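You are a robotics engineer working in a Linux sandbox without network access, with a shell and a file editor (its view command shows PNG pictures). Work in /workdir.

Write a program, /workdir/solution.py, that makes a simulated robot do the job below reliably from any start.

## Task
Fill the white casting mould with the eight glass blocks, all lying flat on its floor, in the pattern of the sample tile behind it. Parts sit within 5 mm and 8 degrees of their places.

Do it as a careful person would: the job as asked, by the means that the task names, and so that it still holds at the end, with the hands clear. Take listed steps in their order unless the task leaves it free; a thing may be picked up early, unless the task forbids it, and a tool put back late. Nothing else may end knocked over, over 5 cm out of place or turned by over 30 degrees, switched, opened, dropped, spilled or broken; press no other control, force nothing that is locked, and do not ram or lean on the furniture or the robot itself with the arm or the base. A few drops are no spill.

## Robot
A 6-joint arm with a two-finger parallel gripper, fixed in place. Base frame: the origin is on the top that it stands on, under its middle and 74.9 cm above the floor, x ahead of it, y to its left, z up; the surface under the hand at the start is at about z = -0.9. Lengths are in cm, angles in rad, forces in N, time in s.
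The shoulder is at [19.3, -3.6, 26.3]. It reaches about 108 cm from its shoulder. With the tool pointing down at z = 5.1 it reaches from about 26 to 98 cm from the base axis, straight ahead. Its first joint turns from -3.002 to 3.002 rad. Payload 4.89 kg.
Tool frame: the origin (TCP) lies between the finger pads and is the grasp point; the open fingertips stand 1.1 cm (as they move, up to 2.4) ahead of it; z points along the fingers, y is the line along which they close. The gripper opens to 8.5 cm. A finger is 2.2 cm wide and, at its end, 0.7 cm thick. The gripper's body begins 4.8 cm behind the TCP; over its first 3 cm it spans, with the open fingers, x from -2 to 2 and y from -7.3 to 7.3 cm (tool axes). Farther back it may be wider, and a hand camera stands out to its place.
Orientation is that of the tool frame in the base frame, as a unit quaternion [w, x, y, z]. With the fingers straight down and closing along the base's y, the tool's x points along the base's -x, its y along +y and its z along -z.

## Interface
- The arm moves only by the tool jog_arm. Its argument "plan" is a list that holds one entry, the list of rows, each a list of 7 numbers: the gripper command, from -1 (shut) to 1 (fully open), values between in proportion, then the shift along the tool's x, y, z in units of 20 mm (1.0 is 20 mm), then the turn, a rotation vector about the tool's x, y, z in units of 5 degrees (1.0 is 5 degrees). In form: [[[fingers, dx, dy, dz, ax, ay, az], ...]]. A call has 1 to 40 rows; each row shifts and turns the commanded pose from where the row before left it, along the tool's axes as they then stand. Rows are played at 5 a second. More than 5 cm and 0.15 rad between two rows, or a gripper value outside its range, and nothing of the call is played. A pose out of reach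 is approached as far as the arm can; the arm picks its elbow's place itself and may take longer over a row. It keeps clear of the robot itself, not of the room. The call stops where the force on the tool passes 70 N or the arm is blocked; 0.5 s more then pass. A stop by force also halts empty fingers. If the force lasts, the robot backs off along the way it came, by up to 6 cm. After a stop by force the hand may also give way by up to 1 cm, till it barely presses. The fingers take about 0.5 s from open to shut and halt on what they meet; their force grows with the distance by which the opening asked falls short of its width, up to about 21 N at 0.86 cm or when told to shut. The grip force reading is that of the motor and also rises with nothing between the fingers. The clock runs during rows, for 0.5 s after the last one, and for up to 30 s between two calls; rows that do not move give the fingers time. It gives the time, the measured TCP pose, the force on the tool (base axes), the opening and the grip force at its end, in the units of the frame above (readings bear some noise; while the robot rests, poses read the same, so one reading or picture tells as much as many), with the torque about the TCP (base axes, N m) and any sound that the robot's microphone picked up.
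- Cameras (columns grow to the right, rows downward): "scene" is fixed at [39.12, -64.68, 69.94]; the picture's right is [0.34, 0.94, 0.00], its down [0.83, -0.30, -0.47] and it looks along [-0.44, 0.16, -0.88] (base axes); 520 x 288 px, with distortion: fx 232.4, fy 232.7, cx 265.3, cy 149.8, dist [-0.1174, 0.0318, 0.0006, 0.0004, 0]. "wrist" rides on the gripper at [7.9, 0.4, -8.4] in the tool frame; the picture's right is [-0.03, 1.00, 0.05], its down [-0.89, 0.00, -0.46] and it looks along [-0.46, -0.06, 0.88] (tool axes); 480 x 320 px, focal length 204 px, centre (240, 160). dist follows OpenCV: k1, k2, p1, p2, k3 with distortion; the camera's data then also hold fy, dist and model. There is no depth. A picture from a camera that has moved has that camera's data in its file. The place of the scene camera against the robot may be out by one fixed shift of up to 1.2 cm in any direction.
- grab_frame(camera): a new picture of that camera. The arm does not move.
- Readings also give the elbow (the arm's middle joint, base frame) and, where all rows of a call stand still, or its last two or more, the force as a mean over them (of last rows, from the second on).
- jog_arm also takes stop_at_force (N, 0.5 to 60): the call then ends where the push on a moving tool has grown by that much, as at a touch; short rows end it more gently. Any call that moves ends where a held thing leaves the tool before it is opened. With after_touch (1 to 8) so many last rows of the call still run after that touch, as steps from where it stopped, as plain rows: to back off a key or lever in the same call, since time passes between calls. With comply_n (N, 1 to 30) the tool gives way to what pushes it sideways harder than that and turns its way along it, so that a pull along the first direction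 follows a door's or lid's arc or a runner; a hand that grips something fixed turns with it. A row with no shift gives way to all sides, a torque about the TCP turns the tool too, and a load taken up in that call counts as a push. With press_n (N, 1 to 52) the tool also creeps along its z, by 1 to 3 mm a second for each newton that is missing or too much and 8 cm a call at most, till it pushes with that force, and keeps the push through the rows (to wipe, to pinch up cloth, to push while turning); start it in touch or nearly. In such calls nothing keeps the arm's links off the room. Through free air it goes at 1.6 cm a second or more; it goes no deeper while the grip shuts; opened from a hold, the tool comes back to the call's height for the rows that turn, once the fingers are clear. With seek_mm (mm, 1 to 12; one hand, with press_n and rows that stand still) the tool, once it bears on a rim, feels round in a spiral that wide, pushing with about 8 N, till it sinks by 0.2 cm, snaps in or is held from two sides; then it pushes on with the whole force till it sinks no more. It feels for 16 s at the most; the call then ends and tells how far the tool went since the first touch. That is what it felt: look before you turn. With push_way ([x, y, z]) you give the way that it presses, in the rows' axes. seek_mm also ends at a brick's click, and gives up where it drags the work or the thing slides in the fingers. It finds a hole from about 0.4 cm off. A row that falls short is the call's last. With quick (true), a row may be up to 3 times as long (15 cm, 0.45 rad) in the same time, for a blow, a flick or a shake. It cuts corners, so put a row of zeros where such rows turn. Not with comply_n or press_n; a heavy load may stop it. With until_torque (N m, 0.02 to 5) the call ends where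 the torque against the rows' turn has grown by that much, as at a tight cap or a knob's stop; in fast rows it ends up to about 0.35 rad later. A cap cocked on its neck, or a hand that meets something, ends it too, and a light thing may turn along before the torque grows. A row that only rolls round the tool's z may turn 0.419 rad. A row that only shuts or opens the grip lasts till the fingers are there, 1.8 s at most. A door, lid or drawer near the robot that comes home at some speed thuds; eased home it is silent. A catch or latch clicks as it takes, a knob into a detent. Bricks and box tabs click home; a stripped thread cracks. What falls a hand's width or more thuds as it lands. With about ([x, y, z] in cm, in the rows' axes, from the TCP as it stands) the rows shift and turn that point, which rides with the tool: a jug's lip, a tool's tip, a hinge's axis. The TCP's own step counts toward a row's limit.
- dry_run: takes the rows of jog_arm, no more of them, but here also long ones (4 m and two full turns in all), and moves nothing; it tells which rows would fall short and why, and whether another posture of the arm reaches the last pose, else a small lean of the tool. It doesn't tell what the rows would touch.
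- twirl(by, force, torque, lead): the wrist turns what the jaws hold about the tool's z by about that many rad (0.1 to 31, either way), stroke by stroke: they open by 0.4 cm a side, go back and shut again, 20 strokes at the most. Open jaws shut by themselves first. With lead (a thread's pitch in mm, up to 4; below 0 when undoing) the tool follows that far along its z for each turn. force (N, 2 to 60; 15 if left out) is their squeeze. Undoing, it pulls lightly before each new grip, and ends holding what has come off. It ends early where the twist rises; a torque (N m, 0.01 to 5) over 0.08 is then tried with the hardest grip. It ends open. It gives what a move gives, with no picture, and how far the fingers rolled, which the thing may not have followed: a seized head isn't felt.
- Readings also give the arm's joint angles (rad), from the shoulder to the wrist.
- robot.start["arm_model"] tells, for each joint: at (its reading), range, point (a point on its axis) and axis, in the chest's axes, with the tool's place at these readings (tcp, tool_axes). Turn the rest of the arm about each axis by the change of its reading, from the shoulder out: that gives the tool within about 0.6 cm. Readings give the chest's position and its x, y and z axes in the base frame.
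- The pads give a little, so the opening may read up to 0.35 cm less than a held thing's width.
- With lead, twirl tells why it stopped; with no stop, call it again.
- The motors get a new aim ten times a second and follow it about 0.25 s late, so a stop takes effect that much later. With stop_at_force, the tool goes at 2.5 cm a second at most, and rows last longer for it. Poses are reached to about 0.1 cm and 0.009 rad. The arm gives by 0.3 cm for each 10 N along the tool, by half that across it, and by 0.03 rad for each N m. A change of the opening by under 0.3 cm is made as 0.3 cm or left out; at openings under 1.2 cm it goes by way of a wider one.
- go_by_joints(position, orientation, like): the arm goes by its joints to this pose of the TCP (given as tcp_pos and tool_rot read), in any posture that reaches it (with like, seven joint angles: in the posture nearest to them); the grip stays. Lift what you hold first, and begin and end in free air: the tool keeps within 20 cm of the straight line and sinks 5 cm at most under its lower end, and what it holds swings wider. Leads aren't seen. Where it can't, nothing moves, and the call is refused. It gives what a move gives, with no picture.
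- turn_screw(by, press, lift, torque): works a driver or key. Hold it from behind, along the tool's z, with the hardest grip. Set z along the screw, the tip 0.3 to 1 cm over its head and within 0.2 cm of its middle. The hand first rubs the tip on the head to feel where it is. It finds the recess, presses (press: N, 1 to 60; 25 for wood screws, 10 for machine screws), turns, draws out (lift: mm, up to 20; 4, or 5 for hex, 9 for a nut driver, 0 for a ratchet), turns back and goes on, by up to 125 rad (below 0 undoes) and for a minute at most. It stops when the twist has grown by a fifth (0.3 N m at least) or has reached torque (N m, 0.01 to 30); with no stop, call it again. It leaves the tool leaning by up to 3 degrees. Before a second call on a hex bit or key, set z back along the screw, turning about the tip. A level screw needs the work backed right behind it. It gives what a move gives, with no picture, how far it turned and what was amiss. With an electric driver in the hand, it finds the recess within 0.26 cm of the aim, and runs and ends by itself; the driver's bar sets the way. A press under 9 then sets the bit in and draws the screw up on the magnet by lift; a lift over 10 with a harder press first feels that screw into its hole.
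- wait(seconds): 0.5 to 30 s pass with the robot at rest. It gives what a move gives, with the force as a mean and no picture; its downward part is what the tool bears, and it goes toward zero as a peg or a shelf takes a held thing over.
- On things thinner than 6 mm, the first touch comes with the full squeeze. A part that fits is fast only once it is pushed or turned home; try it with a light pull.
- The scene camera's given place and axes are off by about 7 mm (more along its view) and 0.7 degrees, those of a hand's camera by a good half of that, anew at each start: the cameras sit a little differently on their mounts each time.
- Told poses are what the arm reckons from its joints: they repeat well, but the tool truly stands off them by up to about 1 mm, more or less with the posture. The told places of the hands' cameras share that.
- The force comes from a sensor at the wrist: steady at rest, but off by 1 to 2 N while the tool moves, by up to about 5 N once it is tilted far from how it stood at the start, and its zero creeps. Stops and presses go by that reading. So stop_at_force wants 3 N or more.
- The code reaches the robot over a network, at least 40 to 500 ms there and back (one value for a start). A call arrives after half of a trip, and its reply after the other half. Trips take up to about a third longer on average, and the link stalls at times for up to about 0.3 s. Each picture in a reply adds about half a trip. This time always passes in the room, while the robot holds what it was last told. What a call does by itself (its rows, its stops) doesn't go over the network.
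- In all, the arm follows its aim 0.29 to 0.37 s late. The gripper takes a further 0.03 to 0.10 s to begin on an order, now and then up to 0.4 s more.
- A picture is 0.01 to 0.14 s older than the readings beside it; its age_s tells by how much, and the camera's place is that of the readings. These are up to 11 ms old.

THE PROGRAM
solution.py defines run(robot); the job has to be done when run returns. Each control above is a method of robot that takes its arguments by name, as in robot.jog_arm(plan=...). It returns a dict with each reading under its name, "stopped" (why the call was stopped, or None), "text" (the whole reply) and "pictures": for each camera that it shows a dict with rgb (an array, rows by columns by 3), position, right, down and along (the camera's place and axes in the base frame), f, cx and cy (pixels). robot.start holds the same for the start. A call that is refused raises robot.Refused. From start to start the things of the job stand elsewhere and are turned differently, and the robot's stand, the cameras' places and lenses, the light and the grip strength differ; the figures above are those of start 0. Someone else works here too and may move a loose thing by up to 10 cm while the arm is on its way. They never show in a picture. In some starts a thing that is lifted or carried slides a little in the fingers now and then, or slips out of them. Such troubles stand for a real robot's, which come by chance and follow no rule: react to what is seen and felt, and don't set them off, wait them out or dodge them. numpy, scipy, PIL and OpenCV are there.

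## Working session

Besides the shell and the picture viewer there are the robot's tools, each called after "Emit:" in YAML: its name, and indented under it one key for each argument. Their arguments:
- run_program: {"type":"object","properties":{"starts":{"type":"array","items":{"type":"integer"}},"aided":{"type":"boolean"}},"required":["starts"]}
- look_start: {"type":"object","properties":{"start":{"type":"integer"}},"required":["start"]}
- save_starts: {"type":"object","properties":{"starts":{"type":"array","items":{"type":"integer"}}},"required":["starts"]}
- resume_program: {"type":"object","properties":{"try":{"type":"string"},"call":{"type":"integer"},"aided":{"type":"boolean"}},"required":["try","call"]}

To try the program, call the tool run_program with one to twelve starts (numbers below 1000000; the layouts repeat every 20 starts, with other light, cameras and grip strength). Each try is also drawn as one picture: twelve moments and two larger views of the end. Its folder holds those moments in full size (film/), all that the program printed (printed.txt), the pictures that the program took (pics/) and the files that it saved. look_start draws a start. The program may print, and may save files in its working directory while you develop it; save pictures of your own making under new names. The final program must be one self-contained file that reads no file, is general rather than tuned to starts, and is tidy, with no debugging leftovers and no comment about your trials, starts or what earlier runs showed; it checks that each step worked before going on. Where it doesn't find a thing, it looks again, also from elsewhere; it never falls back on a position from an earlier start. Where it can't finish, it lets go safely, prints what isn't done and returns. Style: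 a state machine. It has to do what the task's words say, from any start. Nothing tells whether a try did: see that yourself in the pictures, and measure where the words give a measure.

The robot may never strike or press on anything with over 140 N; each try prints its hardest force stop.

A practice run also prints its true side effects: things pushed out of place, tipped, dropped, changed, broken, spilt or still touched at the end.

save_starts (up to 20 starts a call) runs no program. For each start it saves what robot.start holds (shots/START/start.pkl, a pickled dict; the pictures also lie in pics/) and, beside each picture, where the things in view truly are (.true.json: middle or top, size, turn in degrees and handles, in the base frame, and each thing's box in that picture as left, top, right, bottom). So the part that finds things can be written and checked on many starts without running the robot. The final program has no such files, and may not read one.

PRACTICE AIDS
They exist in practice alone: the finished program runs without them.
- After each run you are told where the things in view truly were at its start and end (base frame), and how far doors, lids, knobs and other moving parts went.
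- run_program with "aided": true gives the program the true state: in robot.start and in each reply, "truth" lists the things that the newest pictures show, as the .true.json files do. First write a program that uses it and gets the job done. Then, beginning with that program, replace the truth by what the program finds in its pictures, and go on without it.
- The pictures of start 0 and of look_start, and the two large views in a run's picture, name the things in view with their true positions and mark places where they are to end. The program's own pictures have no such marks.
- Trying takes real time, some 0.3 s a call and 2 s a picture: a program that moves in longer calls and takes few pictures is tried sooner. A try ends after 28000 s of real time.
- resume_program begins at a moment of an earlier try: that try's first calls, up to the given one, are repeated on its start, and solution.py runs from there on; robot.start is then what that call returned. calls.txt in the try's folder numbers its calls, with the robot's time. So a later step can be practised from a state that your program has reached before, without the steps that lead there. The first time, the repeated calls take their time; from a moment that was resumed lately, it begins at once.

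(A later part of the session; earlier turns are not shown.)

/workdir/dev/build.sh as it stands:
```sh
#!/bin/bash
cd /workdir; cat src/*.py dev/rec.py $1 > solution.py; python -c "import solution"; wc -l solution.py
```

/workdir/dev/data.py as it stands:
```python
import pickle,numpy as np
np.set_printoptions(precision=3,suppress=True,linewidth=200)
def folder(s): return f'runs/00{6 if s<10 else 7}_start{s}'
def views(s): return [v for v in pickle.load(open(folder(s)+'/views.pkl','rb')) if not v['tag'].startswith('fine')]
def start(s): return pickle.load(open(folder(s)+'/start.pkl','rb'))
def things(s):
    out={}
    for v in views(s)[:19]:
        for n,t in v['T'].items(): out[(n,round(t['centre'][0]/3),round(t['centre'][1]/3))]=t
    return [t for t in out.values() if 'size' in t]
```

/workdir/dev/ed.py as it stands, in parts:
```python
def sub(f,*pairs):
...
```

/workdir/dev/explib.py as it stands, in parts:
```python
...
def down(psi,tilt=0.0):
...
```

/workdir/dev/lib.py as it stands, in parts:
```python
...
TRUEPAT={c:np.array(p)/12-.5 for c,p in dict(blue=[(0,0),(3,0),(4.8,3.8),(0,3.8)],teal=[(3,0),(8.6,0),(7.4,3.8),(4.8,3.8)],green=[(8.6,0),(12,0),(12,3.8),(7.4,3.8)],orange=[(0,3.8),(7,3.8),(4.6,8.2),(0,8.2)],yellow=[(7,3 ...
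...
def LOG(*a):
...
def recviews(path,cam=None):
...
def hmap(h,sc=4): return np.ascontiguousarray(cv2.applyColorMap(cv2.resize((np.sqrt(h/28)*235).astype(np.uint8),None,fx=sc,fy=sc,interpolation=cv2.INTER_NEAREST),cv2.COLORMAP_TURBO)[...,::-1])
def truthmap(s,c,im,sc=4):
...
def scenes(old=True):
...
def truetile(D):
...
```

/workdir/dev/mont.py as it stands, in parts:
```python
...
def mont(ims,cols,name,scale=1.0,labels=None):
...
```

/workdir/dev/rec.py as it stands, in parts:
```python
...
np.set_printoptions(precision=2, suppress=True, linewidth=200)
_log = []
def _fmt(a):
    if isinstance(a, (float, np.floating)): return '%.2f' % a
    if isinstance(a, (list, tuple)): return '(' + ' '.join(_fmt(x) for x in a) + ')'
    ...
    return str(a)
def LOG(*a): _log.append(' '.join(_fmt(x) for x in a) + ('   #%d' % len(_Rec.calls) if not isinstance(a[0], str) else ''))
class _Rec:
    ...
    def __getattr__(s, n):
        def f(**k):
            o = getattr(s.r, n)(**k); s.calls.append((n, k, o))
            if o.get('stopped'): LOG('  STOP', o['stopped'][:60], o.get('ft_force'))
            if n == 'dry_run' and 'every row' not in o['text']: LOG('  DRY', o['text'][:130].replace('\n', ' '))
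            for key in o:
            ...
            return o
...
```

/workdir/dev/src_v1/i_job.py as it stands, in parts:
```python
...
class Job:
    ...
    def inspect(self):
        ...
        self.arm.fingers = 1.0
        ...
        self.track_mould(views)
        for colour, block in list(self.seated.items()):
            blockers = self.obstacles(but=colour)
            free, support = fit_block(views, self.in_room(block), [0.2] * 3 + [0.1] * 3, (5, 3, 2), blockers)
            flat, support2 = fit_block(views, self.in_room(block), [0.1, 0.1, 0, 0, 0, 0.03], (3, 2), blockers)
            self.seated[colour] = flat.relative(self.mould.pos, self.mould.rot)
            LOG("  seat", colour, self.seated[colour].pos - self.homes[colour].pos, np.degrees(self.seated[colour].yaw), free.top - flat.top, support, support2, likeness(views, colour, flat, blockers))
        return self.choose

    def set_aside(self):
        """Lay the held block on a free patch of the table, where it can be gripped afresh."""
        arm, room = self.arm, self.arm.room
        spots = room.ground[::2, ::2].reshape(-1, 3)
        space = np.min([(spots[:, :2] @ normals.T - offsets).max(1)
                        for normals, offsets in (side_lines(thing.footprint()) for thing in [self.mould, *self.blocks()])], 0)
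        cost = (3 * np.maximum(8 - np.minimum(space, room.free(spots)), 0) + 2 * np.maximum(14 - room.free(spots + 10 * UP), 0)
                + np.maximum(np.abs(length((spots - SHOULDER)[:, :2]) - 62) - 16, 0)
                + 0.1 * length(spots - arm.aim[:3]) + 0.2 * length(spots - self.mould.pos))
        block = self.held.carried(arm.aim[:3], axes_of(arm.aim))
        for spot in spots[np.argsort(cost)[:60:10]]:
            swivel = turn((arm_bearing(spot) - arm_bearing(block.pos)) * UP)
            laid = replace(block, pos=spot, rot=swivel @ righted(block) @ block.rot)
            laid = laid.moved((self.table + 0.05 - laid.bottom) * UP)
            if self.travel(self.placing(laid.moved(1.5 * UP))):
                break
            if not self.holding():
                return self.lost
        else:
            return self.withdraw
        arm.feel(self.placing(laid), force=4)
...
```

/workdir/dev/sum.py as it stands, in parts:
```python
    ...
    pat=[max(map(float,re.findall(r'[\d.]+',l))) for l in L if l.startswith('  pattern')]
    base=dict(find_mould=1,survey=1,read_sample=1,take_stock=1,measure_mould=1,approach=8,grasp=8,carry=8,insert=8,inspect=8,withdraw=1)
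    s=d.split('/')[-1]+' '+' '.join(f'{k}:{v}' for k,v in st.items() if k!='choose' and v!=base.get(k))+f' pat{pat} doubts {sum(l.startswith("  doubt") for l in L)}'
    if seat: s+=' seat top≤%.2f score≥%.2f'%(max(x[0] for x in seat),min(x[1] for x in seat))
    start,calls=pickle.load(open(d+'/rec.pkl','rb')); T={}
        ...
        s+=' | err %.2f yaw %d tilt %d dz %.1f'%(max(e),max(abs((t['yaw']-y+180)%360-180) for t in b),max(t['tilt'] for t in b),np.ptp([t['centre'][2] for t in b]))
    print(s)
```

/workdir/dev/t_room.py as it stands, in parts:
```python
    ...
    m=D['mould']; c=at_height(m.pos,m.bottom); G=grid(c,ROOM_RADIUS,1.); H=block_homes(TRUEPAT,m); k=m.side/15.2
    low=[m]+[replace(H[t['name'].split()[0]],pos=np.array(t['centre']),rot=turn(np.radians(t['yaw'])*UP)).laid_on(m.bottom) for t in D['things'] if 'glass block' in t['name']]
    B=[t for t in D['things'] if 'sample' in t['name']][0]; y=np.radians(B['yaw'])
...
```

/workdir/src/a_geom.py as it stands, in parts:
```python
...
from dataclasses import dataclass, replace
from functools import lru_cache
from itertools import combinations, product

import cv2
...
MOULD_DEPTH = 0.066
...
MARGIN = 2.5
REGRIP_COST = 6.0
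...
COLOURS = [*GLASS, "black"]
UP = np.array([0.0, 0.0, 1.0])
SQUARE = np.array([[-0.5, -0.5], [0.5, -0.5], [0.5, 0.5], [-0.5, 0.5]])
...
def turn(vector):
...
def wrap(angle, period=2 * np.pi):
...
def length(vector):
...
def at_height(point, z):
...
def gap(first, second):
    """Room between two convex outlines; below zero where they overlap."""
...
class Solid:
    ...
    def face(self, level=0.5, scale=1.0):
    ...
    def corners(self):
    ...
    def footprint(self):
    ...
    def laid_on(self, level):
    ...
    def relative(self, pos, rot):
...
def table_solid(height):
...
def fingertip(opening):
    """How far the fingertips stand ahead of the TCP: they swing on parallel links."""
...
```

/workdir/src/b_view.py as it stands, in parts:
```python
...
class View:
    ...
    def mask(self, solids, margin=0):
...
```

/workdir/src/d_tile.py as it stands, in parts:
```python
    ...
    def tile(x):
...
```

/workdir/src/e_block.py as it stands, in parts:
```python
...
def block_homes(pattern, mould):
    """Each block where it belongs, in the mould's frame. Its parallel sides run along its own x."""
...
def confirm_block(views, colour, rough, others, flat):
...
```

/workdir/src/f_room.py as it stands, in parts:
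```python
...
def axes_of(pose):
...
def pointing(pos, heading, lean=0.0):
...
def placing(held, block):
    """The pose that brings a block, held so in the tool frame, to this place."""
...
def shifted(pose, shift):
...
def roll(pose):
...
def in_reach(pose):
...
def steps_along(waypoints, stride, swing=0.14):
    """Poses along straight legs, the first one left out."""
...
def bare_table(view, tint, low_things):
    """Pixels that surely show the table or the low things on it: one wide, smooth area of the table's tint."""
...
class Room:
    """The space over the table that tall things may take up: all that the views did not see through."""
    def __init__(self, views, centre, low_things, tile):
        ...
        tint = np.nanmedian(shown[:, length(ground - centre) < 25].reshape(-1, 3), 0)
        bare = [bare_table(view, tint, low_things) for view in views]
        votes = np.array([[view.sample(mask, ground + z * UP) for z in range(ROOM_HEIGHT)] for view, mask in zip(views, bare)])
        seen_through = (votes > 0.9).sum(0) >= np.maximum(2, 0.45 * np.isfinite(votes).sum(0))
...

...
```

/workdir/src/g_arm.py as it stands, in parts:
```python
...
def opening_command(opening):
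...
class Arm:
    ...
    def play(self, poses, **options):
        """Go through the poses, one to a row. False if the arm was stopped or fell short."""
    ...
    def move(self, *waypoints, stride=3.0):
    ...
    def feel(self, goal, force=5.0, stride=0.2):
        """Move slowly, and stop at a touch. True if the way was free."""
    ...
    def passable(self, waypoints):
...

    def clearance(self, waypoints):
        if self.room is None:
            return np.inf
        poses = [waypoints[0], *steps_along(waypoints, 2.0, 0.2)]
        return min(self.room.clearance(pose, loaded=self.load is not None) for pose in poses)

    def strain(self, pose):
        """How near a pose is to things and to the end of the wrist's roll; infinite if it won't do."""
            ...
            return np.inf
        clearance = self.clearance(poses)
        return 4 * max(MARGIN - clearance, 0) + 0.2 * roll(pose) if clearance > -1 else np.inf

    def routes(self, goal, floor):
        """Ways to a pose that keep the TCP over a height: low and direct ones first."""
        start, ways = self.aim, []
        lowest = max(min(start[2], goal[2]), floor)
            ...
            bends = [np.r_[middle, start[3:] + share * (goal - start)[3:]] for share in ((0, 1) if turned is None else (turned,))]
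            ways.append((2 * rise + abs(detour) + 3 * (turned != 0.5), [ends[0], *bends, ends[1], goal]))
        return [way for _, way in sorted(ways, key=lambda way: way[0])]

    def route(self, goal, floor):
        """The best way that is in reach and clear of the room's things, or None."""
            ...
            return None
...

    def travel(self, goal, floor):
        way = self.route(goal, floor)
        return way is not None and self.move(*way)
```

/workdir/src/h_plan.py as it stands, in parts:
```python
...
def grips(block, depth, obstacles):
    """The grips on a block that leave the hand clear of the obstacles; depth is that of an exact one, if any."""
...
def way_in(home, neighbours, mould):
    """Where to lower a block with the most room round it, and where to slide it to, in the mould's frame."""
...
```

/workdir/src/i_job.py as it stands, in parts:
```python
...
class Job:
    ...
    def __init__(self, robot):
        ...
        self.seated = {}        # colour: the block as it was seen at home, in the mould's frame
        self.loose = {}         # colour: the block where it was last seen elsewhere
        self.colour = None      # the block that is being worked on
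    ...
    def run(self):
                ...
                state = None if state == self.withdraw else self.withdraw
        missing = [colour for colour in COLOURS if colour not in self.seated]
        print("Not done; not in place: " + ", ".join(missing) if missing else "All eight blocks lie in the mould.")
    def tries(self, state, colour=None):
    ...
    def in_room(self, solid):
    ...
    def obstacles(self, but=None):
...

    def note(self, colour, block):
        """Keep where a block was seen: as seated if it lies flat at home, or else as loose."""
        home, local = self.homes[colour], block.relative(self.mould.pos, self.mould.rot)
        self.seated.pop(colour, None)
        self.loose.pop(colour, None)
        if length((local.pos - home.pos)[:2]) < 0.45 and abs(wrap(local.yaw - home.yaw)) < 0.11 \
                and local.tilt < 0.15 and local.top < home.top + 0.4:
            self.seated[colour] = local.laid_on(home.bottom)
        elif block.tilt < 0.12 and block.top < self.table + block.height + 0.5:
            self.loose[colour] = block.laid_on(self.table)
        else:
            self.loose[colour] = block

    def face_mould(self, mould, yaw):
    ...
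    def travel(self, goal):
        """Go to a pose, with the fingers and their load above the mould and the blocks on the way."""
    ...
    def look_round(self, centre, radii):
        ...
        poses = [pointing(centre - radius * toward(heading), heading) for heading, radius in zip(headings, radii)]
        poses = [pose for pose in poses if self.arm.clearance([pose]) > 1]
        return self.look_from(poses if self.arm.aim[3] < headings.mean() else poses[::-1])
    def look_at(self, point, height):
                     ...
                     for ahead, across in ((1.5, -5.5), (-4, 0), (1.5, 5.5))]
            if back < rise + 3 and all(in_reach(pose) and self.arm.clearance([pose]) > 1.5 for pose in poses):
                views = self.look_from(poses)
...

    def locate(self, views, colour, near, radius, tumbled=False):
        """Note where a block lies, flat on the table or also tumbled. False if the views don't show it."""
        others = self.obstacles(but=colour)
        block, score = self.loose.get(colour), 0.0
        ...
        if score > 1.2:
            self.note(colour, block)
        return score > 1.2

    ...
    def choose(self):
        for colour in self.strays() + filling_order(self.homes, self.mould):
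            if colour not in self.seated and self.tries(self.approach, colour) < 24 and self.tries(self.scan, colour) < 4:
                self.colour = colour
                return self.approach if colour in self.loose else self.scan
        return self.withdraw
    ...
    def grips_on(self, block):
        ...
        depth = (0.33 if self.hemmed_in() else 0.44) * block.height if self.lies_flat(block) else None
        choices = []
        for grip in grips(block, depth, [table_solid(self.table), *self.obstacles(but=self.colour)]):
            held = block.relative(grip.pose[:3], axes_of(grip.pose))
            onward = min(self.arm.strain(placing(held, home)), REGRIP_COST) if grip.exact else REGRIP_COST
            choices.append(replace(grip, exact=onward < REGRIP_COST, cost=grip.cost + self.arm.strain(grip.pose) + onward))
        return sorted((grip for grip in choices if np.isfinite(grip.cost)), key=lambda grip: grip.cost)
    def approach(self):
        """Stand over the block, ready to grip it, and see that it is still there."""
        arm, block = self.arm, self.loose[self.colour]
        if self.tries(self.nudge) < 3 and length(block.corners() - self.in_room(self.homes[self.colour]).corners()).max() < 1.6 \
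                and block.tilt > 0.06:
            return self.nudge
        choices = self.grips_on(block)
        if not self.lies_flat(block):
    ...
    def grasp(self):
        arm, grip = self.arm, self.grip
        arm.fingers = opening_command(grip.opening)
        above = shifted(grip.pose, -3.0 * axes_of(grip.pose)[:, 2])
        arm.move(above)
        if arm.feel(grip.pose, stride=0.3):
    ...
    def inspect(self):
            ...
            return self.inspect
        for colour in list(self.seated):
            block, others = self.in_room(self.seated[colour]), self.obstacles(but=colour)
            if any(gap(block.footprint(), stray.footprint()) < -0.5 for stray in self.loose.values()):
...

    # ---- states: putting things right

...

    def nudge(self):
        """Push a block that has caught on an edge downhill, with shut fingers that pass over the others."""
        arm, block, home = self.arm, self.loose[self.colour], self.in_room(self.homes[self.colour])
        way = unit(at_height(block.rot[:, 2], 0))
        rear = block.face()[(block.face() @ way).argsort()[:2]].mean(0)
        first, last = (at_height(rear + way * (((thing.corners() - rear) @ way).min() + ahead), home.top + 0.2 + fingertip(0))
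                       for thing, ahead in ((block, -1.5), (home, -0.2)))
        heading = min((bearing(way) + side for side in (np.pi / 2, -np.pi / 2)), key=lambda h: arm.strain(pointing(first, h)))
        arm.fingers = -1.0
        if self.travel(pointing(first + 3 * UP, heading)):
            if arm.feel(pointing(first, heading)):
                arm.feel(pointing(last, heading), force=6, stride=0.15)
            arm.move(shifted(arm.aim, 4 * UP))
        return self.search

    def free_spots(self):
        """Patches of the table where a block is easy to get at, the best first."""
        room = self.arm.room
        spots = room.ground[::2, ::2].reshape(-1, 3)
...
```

View /workdir/v/a.png

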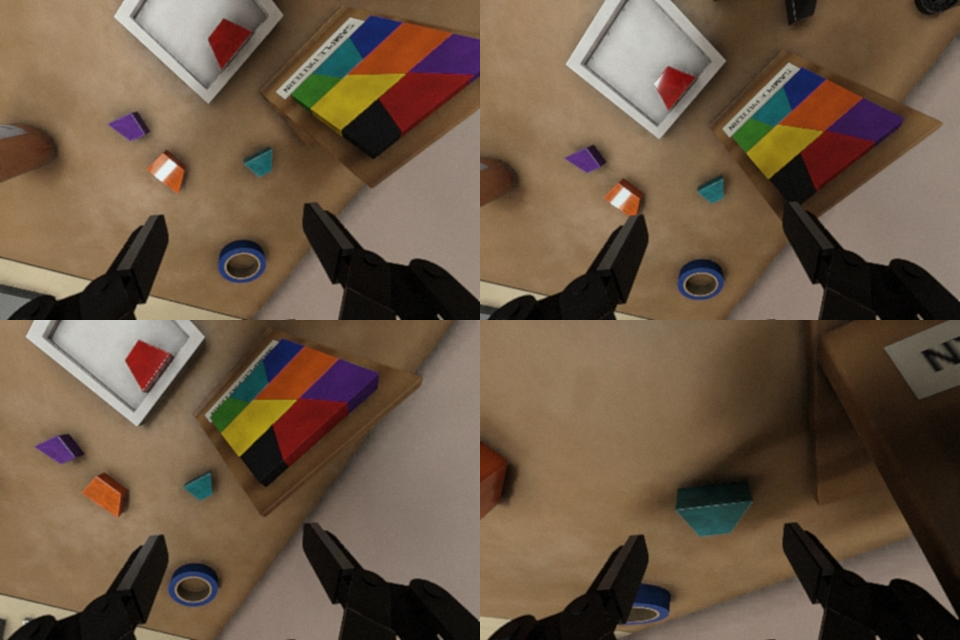

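```bash
cd /workdir; cat > dev/t.py <<'E'
from lib import *
ims=[]
for name,D in scenes(False):
    if name!='012_start9': continue
    m=D['mould']; c=at_height(m.pos,m.bottom); H=block_homes(TRUEPAT,m)
    low=[m]+[replace(H[t['name'].split()[0]],pos=np.array(t['centre']),rot=turn(np.radians(t['yaw'])*UP)).laid_on(m.bottom) for t in D['things'] if 'glass block' in t['name']]
    V=recviews(name,D['over'][0].camera)
    for vs in (D['over'],D['over']+[V[i] for i in V if 92<=i<=101]):
        t=time.time(); h=Room(vs,c,low,truetile(D)).heights; print(time.time()-t)
        ims.append(truthmap(9,c,hmap(h)))
mont(ims,2,'v/a.png',1)
E
python dev/t.py
```

```text
0.3413221836090088
0.4409022331237793
```

View /workdir/v/a.png

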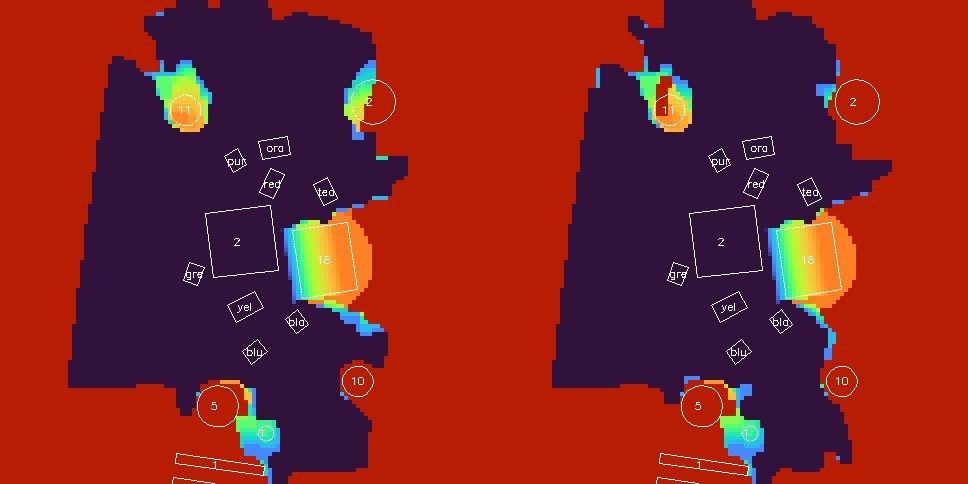

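```bash
cd /workdir/dev; cp -r ../src src_v2; cat > /tmp/e.py <<'E'
from ed import sub
sub('a_geom.py','from functools import lru_cache\n','from functools import lru_cache\nfrom heapq import heapify, heappop, heappush\n')
sub('f_room.py',
'''        bare = [bare_table(view, tint, low_things) for view in views]
''','''        board = replace(tile, outline=(SQUARE * [1.4, 1.6] - [0, 0.1]) * tile.side)
        bare = [np.where(view.mask([board], 2), np.nan, bare_table(view, tint, low_things)) for view in views]
''')
sub('g_arm.py',
'''    def clearance(self, waypoints):
        if self.room is None:
            return np.inf
        poses = [waypoints[0], *steps_along(waypoints, 2.0, 0.2)]
        return min(self.room.clearance(pose, loaded=self.load is not None) for pose in poses)
''','''    def clearance(self, pose):
        return np.inf if self.room is None else self.room.clearance(pose, loaded=self.load is not None)
''',
'''        clearance = self.clearance(poses)
        return 4 * max(MARGIN - clearance, 0) + 0.2 * roll(pose) if clearance > -1 else np.inf
''','''        clearance = min(map(self.clearance, poses))
        return 4 * max(MARGIN - clearance, 0) + 8 * max(-clearance, 0) + 0.2 * roll(pose) if clearance > -4 else np.inf
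''',
'''"""Ways to a pose that keep the TCP over a height: low and direct ones first."""
        start, ways = self.aim, []''','''"""Ways to a pose that keep the TCP over a height, each with a cost for being high or roundabout."""
        start = self.aim''',
'''            ways.append((2 * rise + abs(detour) + 3 * (turned != 0.5), [ends[0], *bends, ends[1], goal]))
        return [way for _, way in sorted(ways, key=lambda way: way[0])]
''','''            yield 2 * rise + abs(detour) + 3 * (turned != 0.5), [ends[0], *bends, ends[1], goal]
''')
s=open('../src/g_arm.py').read()
s=s[:s.index('    def route(self')]+'''    def travel(self, goal, floor):
        """Go to a pose by the best way that is in reach and clear of the room's things; by feel where it is tight."""
        least = min(MARGIN, self.clearance(self.aim), self.clearance(goal)) - MARGIN
        queue = [(cost, number, way, None) for number, (cost, way) in enumerate(self.routes(goal, floor))]
        heapify(queue)
        refusals = 0
        while queue and refusals < 8 and in_reach(goal):
            cost, number, way, clearance = heappop(queue)
            if clearance is None:
                room = np.array([self.clearance(pose) for pose in [*steps_along([self.aim, *way], 2.0, 0.2), goal]])
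                if room.min() > least:
                    heappush(queue, (cost + 2 * (np.maximum(MARGIN - room, 0) ** 2).sum(), number, way, room.min()))
            elif not self.passable(way):
                refusals += 1
            elif clearance > 0.3:
                return self.move(*way)
            else:
                return self.play(steps_along([self.aim, *way], 1.0) + [goal], stop_at_force=8)
        return False
'''
open('../src/g_arm.py','w').write(s)
sub('i_job.py',
'self.arm.clearance([pose]) > 1]','self.arm.clearance(pose) > 1]',
'self.arm.clearance([pose]) > 1.5','self.arm.clearance(pose) > 1.5',
'''        self.loose = {}  ''','''        self.down = {}          # colour: whether the block was felt to be down on the mould's floor
        self.loose = {}  ''',
'''    def note(self, colour, block):
        """Keep where a block was seen: as seated if it lies flat at home, or else as loose."""
        home, local = self.homes[colour], block.relative(self.mould.pos, self.mould.rot)
        self.seated.pop(colour, None)
        self.loose.pop(colour, None)
        if length((local.pos - home.pos)[:2]) < 0.45 and abs(wrap(local.yaw - home.yaw)) < 0.11 \\
                and local.tilt < 0.15 and local.top < home.top + 0.4:
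            self.seated[colour] = local.laid_on(home.bottom)
        elif block.tilt < 0.12 and block.top < self.table + block.height + 0.5:
            self.loose[colour] = block.laid_on(self.table)
        else:
            self.loose[colour] = block
''','''    def settled(self, block, others):
        """A block as it was seen, but laid flat on the table or in the mould where nothing props it up."""
        for level in (self.table, self.mould.top - MOULD_DEPTH * self.mould.side):
            flat = block.laid_on(level)
            props = [other for other in others if other.top > level + 0.1 and gap(flat.footprint(), other.footprint()) < -0.25]
            if block.tilt < (0.1 if props else 0.3) and abs(block.pos[2] - flat.pos[2]) < (0.3 if props else 0.9):
                return flat
        return block
''',
'''    def locate(self, views, colour, near, radius, tumbled=False):
        """Note where a block lies, flat on the table or also tumbled. False if the views don't show it."""
        others''','''    def see_at_home(self, views, colour):
        """Note whether, and just where, the views show a block at its place in the mould."""
        home = self.homes[colour]
        block, score = confirm_block(views, colour, self.in_room(self.seated.pop(colour, home)), self.obstacles(but=colour), flat=True)
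        block = block.relative(self.mould.pos, self.mould.rot)
        LOG("  seat", colour, block.pos - home.pos, np.degrees(wrap(block.yaw - home.yaw)), score)
        if score > 1.15 and length(block.pos - home.pos) < 0.46 and abs(wrap(block.yaw - home.yaw)) < 0.12:
            self.seated[colour] = block
            self.loose.pop(colour, None)
        else:
            self.down.pop(colour, None)
        return colour in self.seated

    def locate(self, views, colour, near, radius, tumbled=False):
        """Note where a block lies, flat on the table or also anyhow. False if the views don't show it."""
        if tumbled and self.down.get(colour, True) and self.see_at_home(views, colour):
            return True
        others''',
'''            self.note(colour, block)
        return score > 1.2''','''            self.loose[colour] = self.settled(block, others)
        return score > 1.2''',
'''        missing = [colour for colour in COLOURS if colour not in self.seated]''','''        missing = [colour for colour in COLOURS if not self.down.get(colour)]''',
'''            if colour not in self.seated and self.tries(self.approach, colour) < 24 and self.tries(self.scan, colour) < 4:
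                self.colour = colour
                return self.approach if colour in self.loose else self.scan''',
'''            if not self.down.get(colour) and self.tries(self.approach, colour) < 20 and self.tries(self.scan, colour) < 4:
                self.colour = colour
                return self.gauge if colour in self.seated else self.approach if colour in self.loose else self.scan''',
'''        choices = []
        for grip in grips(block, depth, [table_solid(self.table), *self.obstacles(but=self.colour)]):
            held = block.relative(grip.pose[:3], axes_of(grip.pose))
            onward = min(self.arm.strain(placing(held, home)), REGRIP_COST) if grip.exact else REGRIP_COST
''','''        easiest = min(self.arm.strain(pointing(home.pos + 2.4 * UP, home.yaw + half)) for half in (0, np.pi))
        choices = []
        for grip in grips(block, depth, [table_solid(self.table), *self.obstacles(but=self.colour)]):
            held = block.relative(grip.pose[:3], axes_of(grip.pose))
            onward = min(REGRIP_COST, self.arm.strain(placing(held, home)) - easiest) if grip.exact else REGRIP_COST
''',
'''        arm, block = self.arm, self.loose[self.colour]
        if self.tries(self.nudge) < 3 and length(block.corners() - self.in_room(self.homes[self.colour]).corners()).max() < 1.6 \\
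                and block.tilt > 0.06:
            return self.nudge
''','''        arm, block, home = self.arm, self.loose[self.colour], self.in_room(self.homes[self.colour])
        if self.tries(self.nudge) < 3 + self.tries(self.insert) and length(block.corners() - home.corners()).max() < 1.8:
            return self.nudge
''',
'''        arm, grip = self.arm, self.grip
        arm.fingers = opening_command(grip.opening)
''','''        arm, grip = self.arm, self.grip
        self.down.pop(self.colour, None)
        arm.fingers = opening_command(grip.opening)
''')
s=open('../src/i_job.py').read()
a=s.index('        for colour in list(self.seated):\n'); b=s.index('    # ---- states: putting things right')
s=s[:a]+'''        for colour, block in list(self.seated.items()):
            block = self.in_room(block)
            if all(gap(block.footprint(), stray.footprint()) > -0.5 for stray in self.loose.values()):
                self.locate(views, colour, block.pos, 8, tumbled=True)
        return self.choose if self.arm.load is None else self.carry

    def hover(self, point):
        """Stand with the shut fingers 2 cm over a point. Gives the pose that would touch it, or None."""
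        poses = {swing: pointing(point + fingertip(0) * UP, self.arm.aim[3] + swing) for swing in np.arange(-3, 3.5, 0.5)}
        pose = poses[min(poses, key=lambda swing: abs(swing) + self.arm.strain(poses[swing]))]
        self.arm.fingers = -1.0
        return pose if self.travel(shifted(pose, 2 * UP)) else None

    def gauge(self):
        """Lower the shut fingers to just over the block: they meet it only if it isn't down on the floor."""
        arm, block = self.arm, self.in_room(self.seated[self.colour])
        pose = self.hover(at_height(block.pos, block.top + 0.05))
        if pose is None:
            return self.inspect
        self.down[self.colour] = arm.feel(pose, force=4) or arm.pose[2] < pose[2] + 0.15
        LOG("  gauge", self.down[self.colour], arm.pose[2] - pose[2], arm.reading["ft_force"])
        arm.move(shifted(arm.aim, 2 * UP))
        if self.down[self.colour]:
            return self.choose
        self.loose[self.colour] = self.in_room(self.seated.pop(self.colour))
        return self.search

'''+s[b:]
a=s.index('    def nudge(self)'); b=s.index('    def free_spots')
s=s[:a]+'''    def nudge(self):
        """Slide a block that lies just off its place, or has caught on an edge there, home under the fingertips."""
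        arm, block = self.arm, self.loose[self.colour]
        entry, _ = way_in(self.homes[self.colour], self.seated.values(), self.mould)
        goal = self.in_room(self.homes[self.colour] if self.down.pop(self.colour, block.tilt < 0.01) else entry)
        top = block.face().mean(0)
        pose = self.hover(top)
        if pose is not None:
            if not arm.feel(shifted(pose, -0.8 * UP), force=3):
                slide = at_height(goal.pos - top + 1.5 * block.rot[:, 2], 0)
                end = arm.aim + np.r_[slide, wrap(goal.yaw - block.yaw), 0, 0]
                arm.play([arm.aim] * 3 + steps_along([arm.aim, end], 0.1, 0.03) + [end] * 2, press_n=3)
                LOG("  drag", slide, arm.pose - end, arm.pose[2] - pose[2], arm.reading["ft_force"])
                arm.aim = arm.pose
            arm.move(shifted(arm.aim, 3 * UP))
        return self.search

'''+s[b:]
open('../src/i_job.py','w').write(s)
E
python /tmp/e.py 2>&1 || (cp /tmp/e.py e_tmp.py; python e_tmp.py; rm e_tmp.py); cd ..; python dev/t_room.py "[0]"
```

```text
Traceback (most recent call last):
  File "/tmp/e.py", line 1, in <module>
    from ed import sub
ModuleNotFoundError: No module named 'ed'
0 0.001 0.01 []
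```

View /workdir/v/a.png

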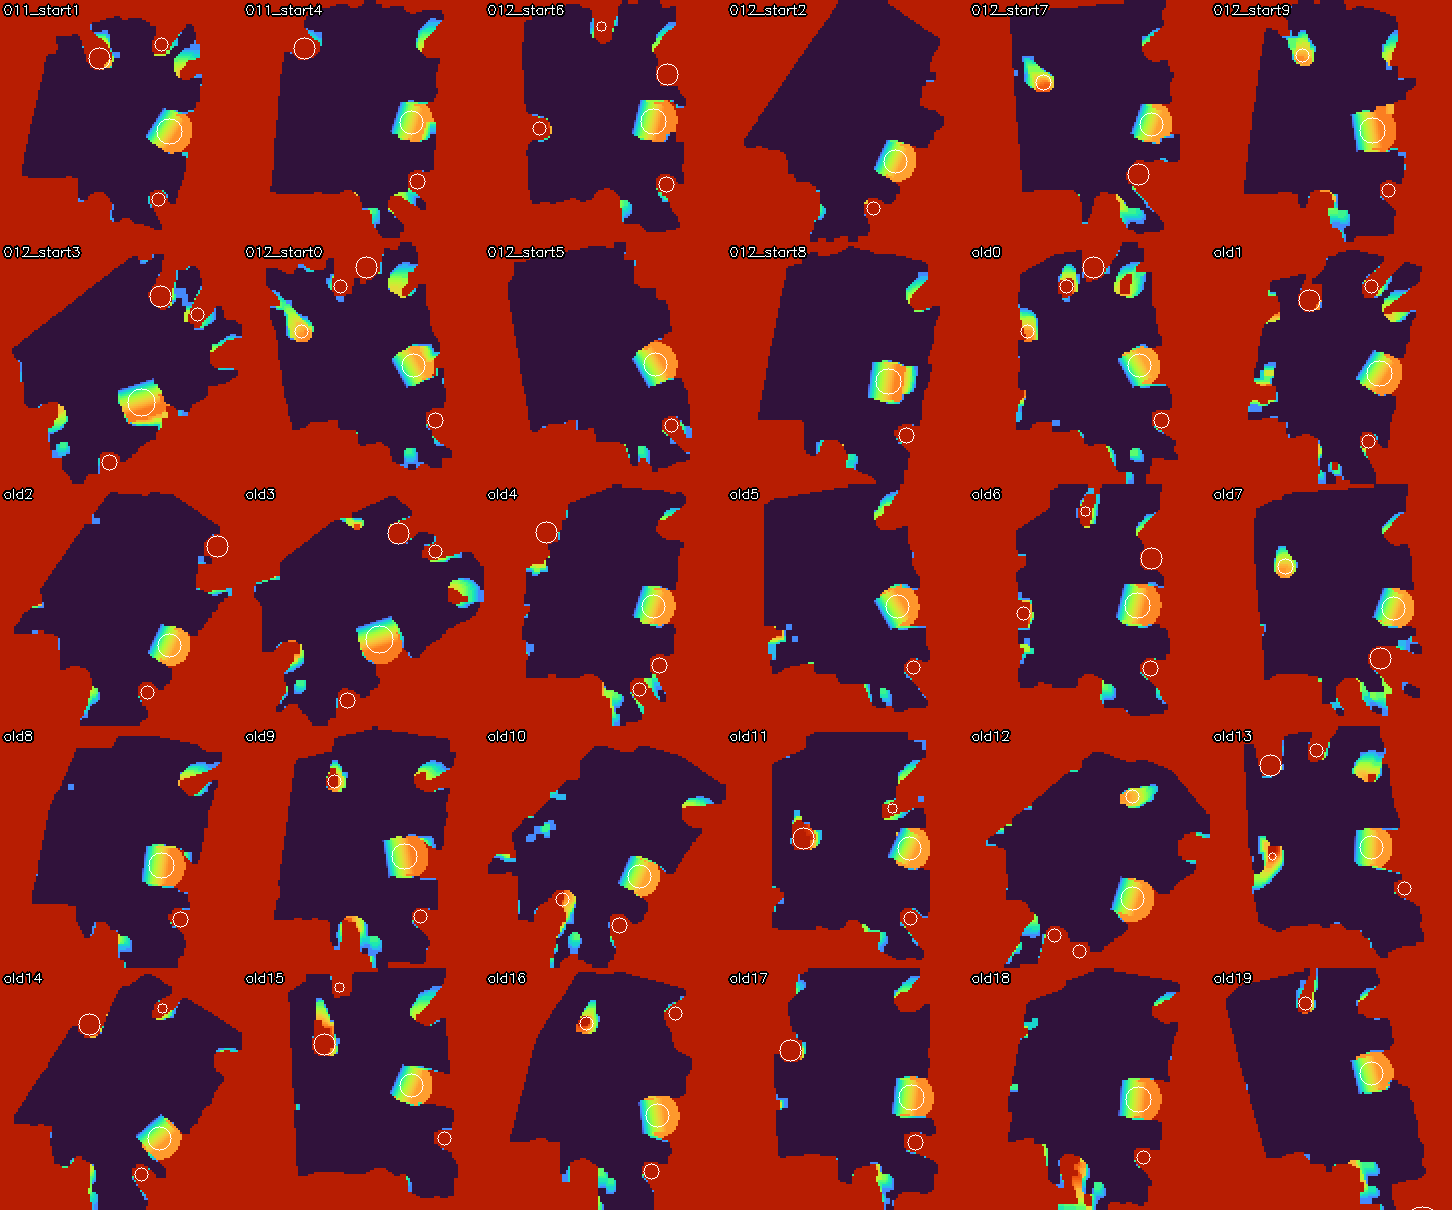

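```bash
cd /workdir; python - <<'E'
s=open('dev/rec.py').read()
s=s.replace('''def LOG(*a): _log.append(''','''def _truth(colour):
    for n, k, o in _Rec.calls[::-1]:
        for t in o.get('truth', []) if n == 'grab_frame' else []:
            if t['name'] == colour + ' glass block': return 'TRUE %s %d %d' % (t['centre'], t['yaw'], t['tilt'])
    return ''
def LOG(*a):
    if a[0] in ('  block',): a = (*a, _truth(a[1]))
    _log.append(''')
s=s.replace("            o = getattr(s.r, n)(**k);","            assert len(s.calls) < _CAP[0], 'call cap'\n            o = getattr(s.r, n)(**k);")
s=s.replace("_log = []\n","_log = []\n_CAP = [750]\n")
open('dev/rec.py','w').write(s)
s=open('dev/sum.py').read()
s=s.replace("inspect=8,","inspect=8,gauge=8,")
s=s.replace(""" doubts {sum(l.startswith("  doubt") for l in L)}'""",""" proud {sum(l.startswith("  gauge False") for l in L)}'""")
s=s.replace("' seat top≤%.2f score≥%.2f'%(max(x[0] for x in seat),min(x[1] for x in seat))","' score≥%.2f'%min([2]+[x[1] for x in seat if x[1]>.95])")
s=s.replace("    print(s)","    print(s,'#%d'%len(calls))")
open('dev/sum.py','w').write(s)
E
dev/build.sh; df -h /workdir | tail -1; du -sh runs
```

```text
1699 solution.py
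/dev/vda        252G  4.4G   77G   6% /
2.9G	runs
```

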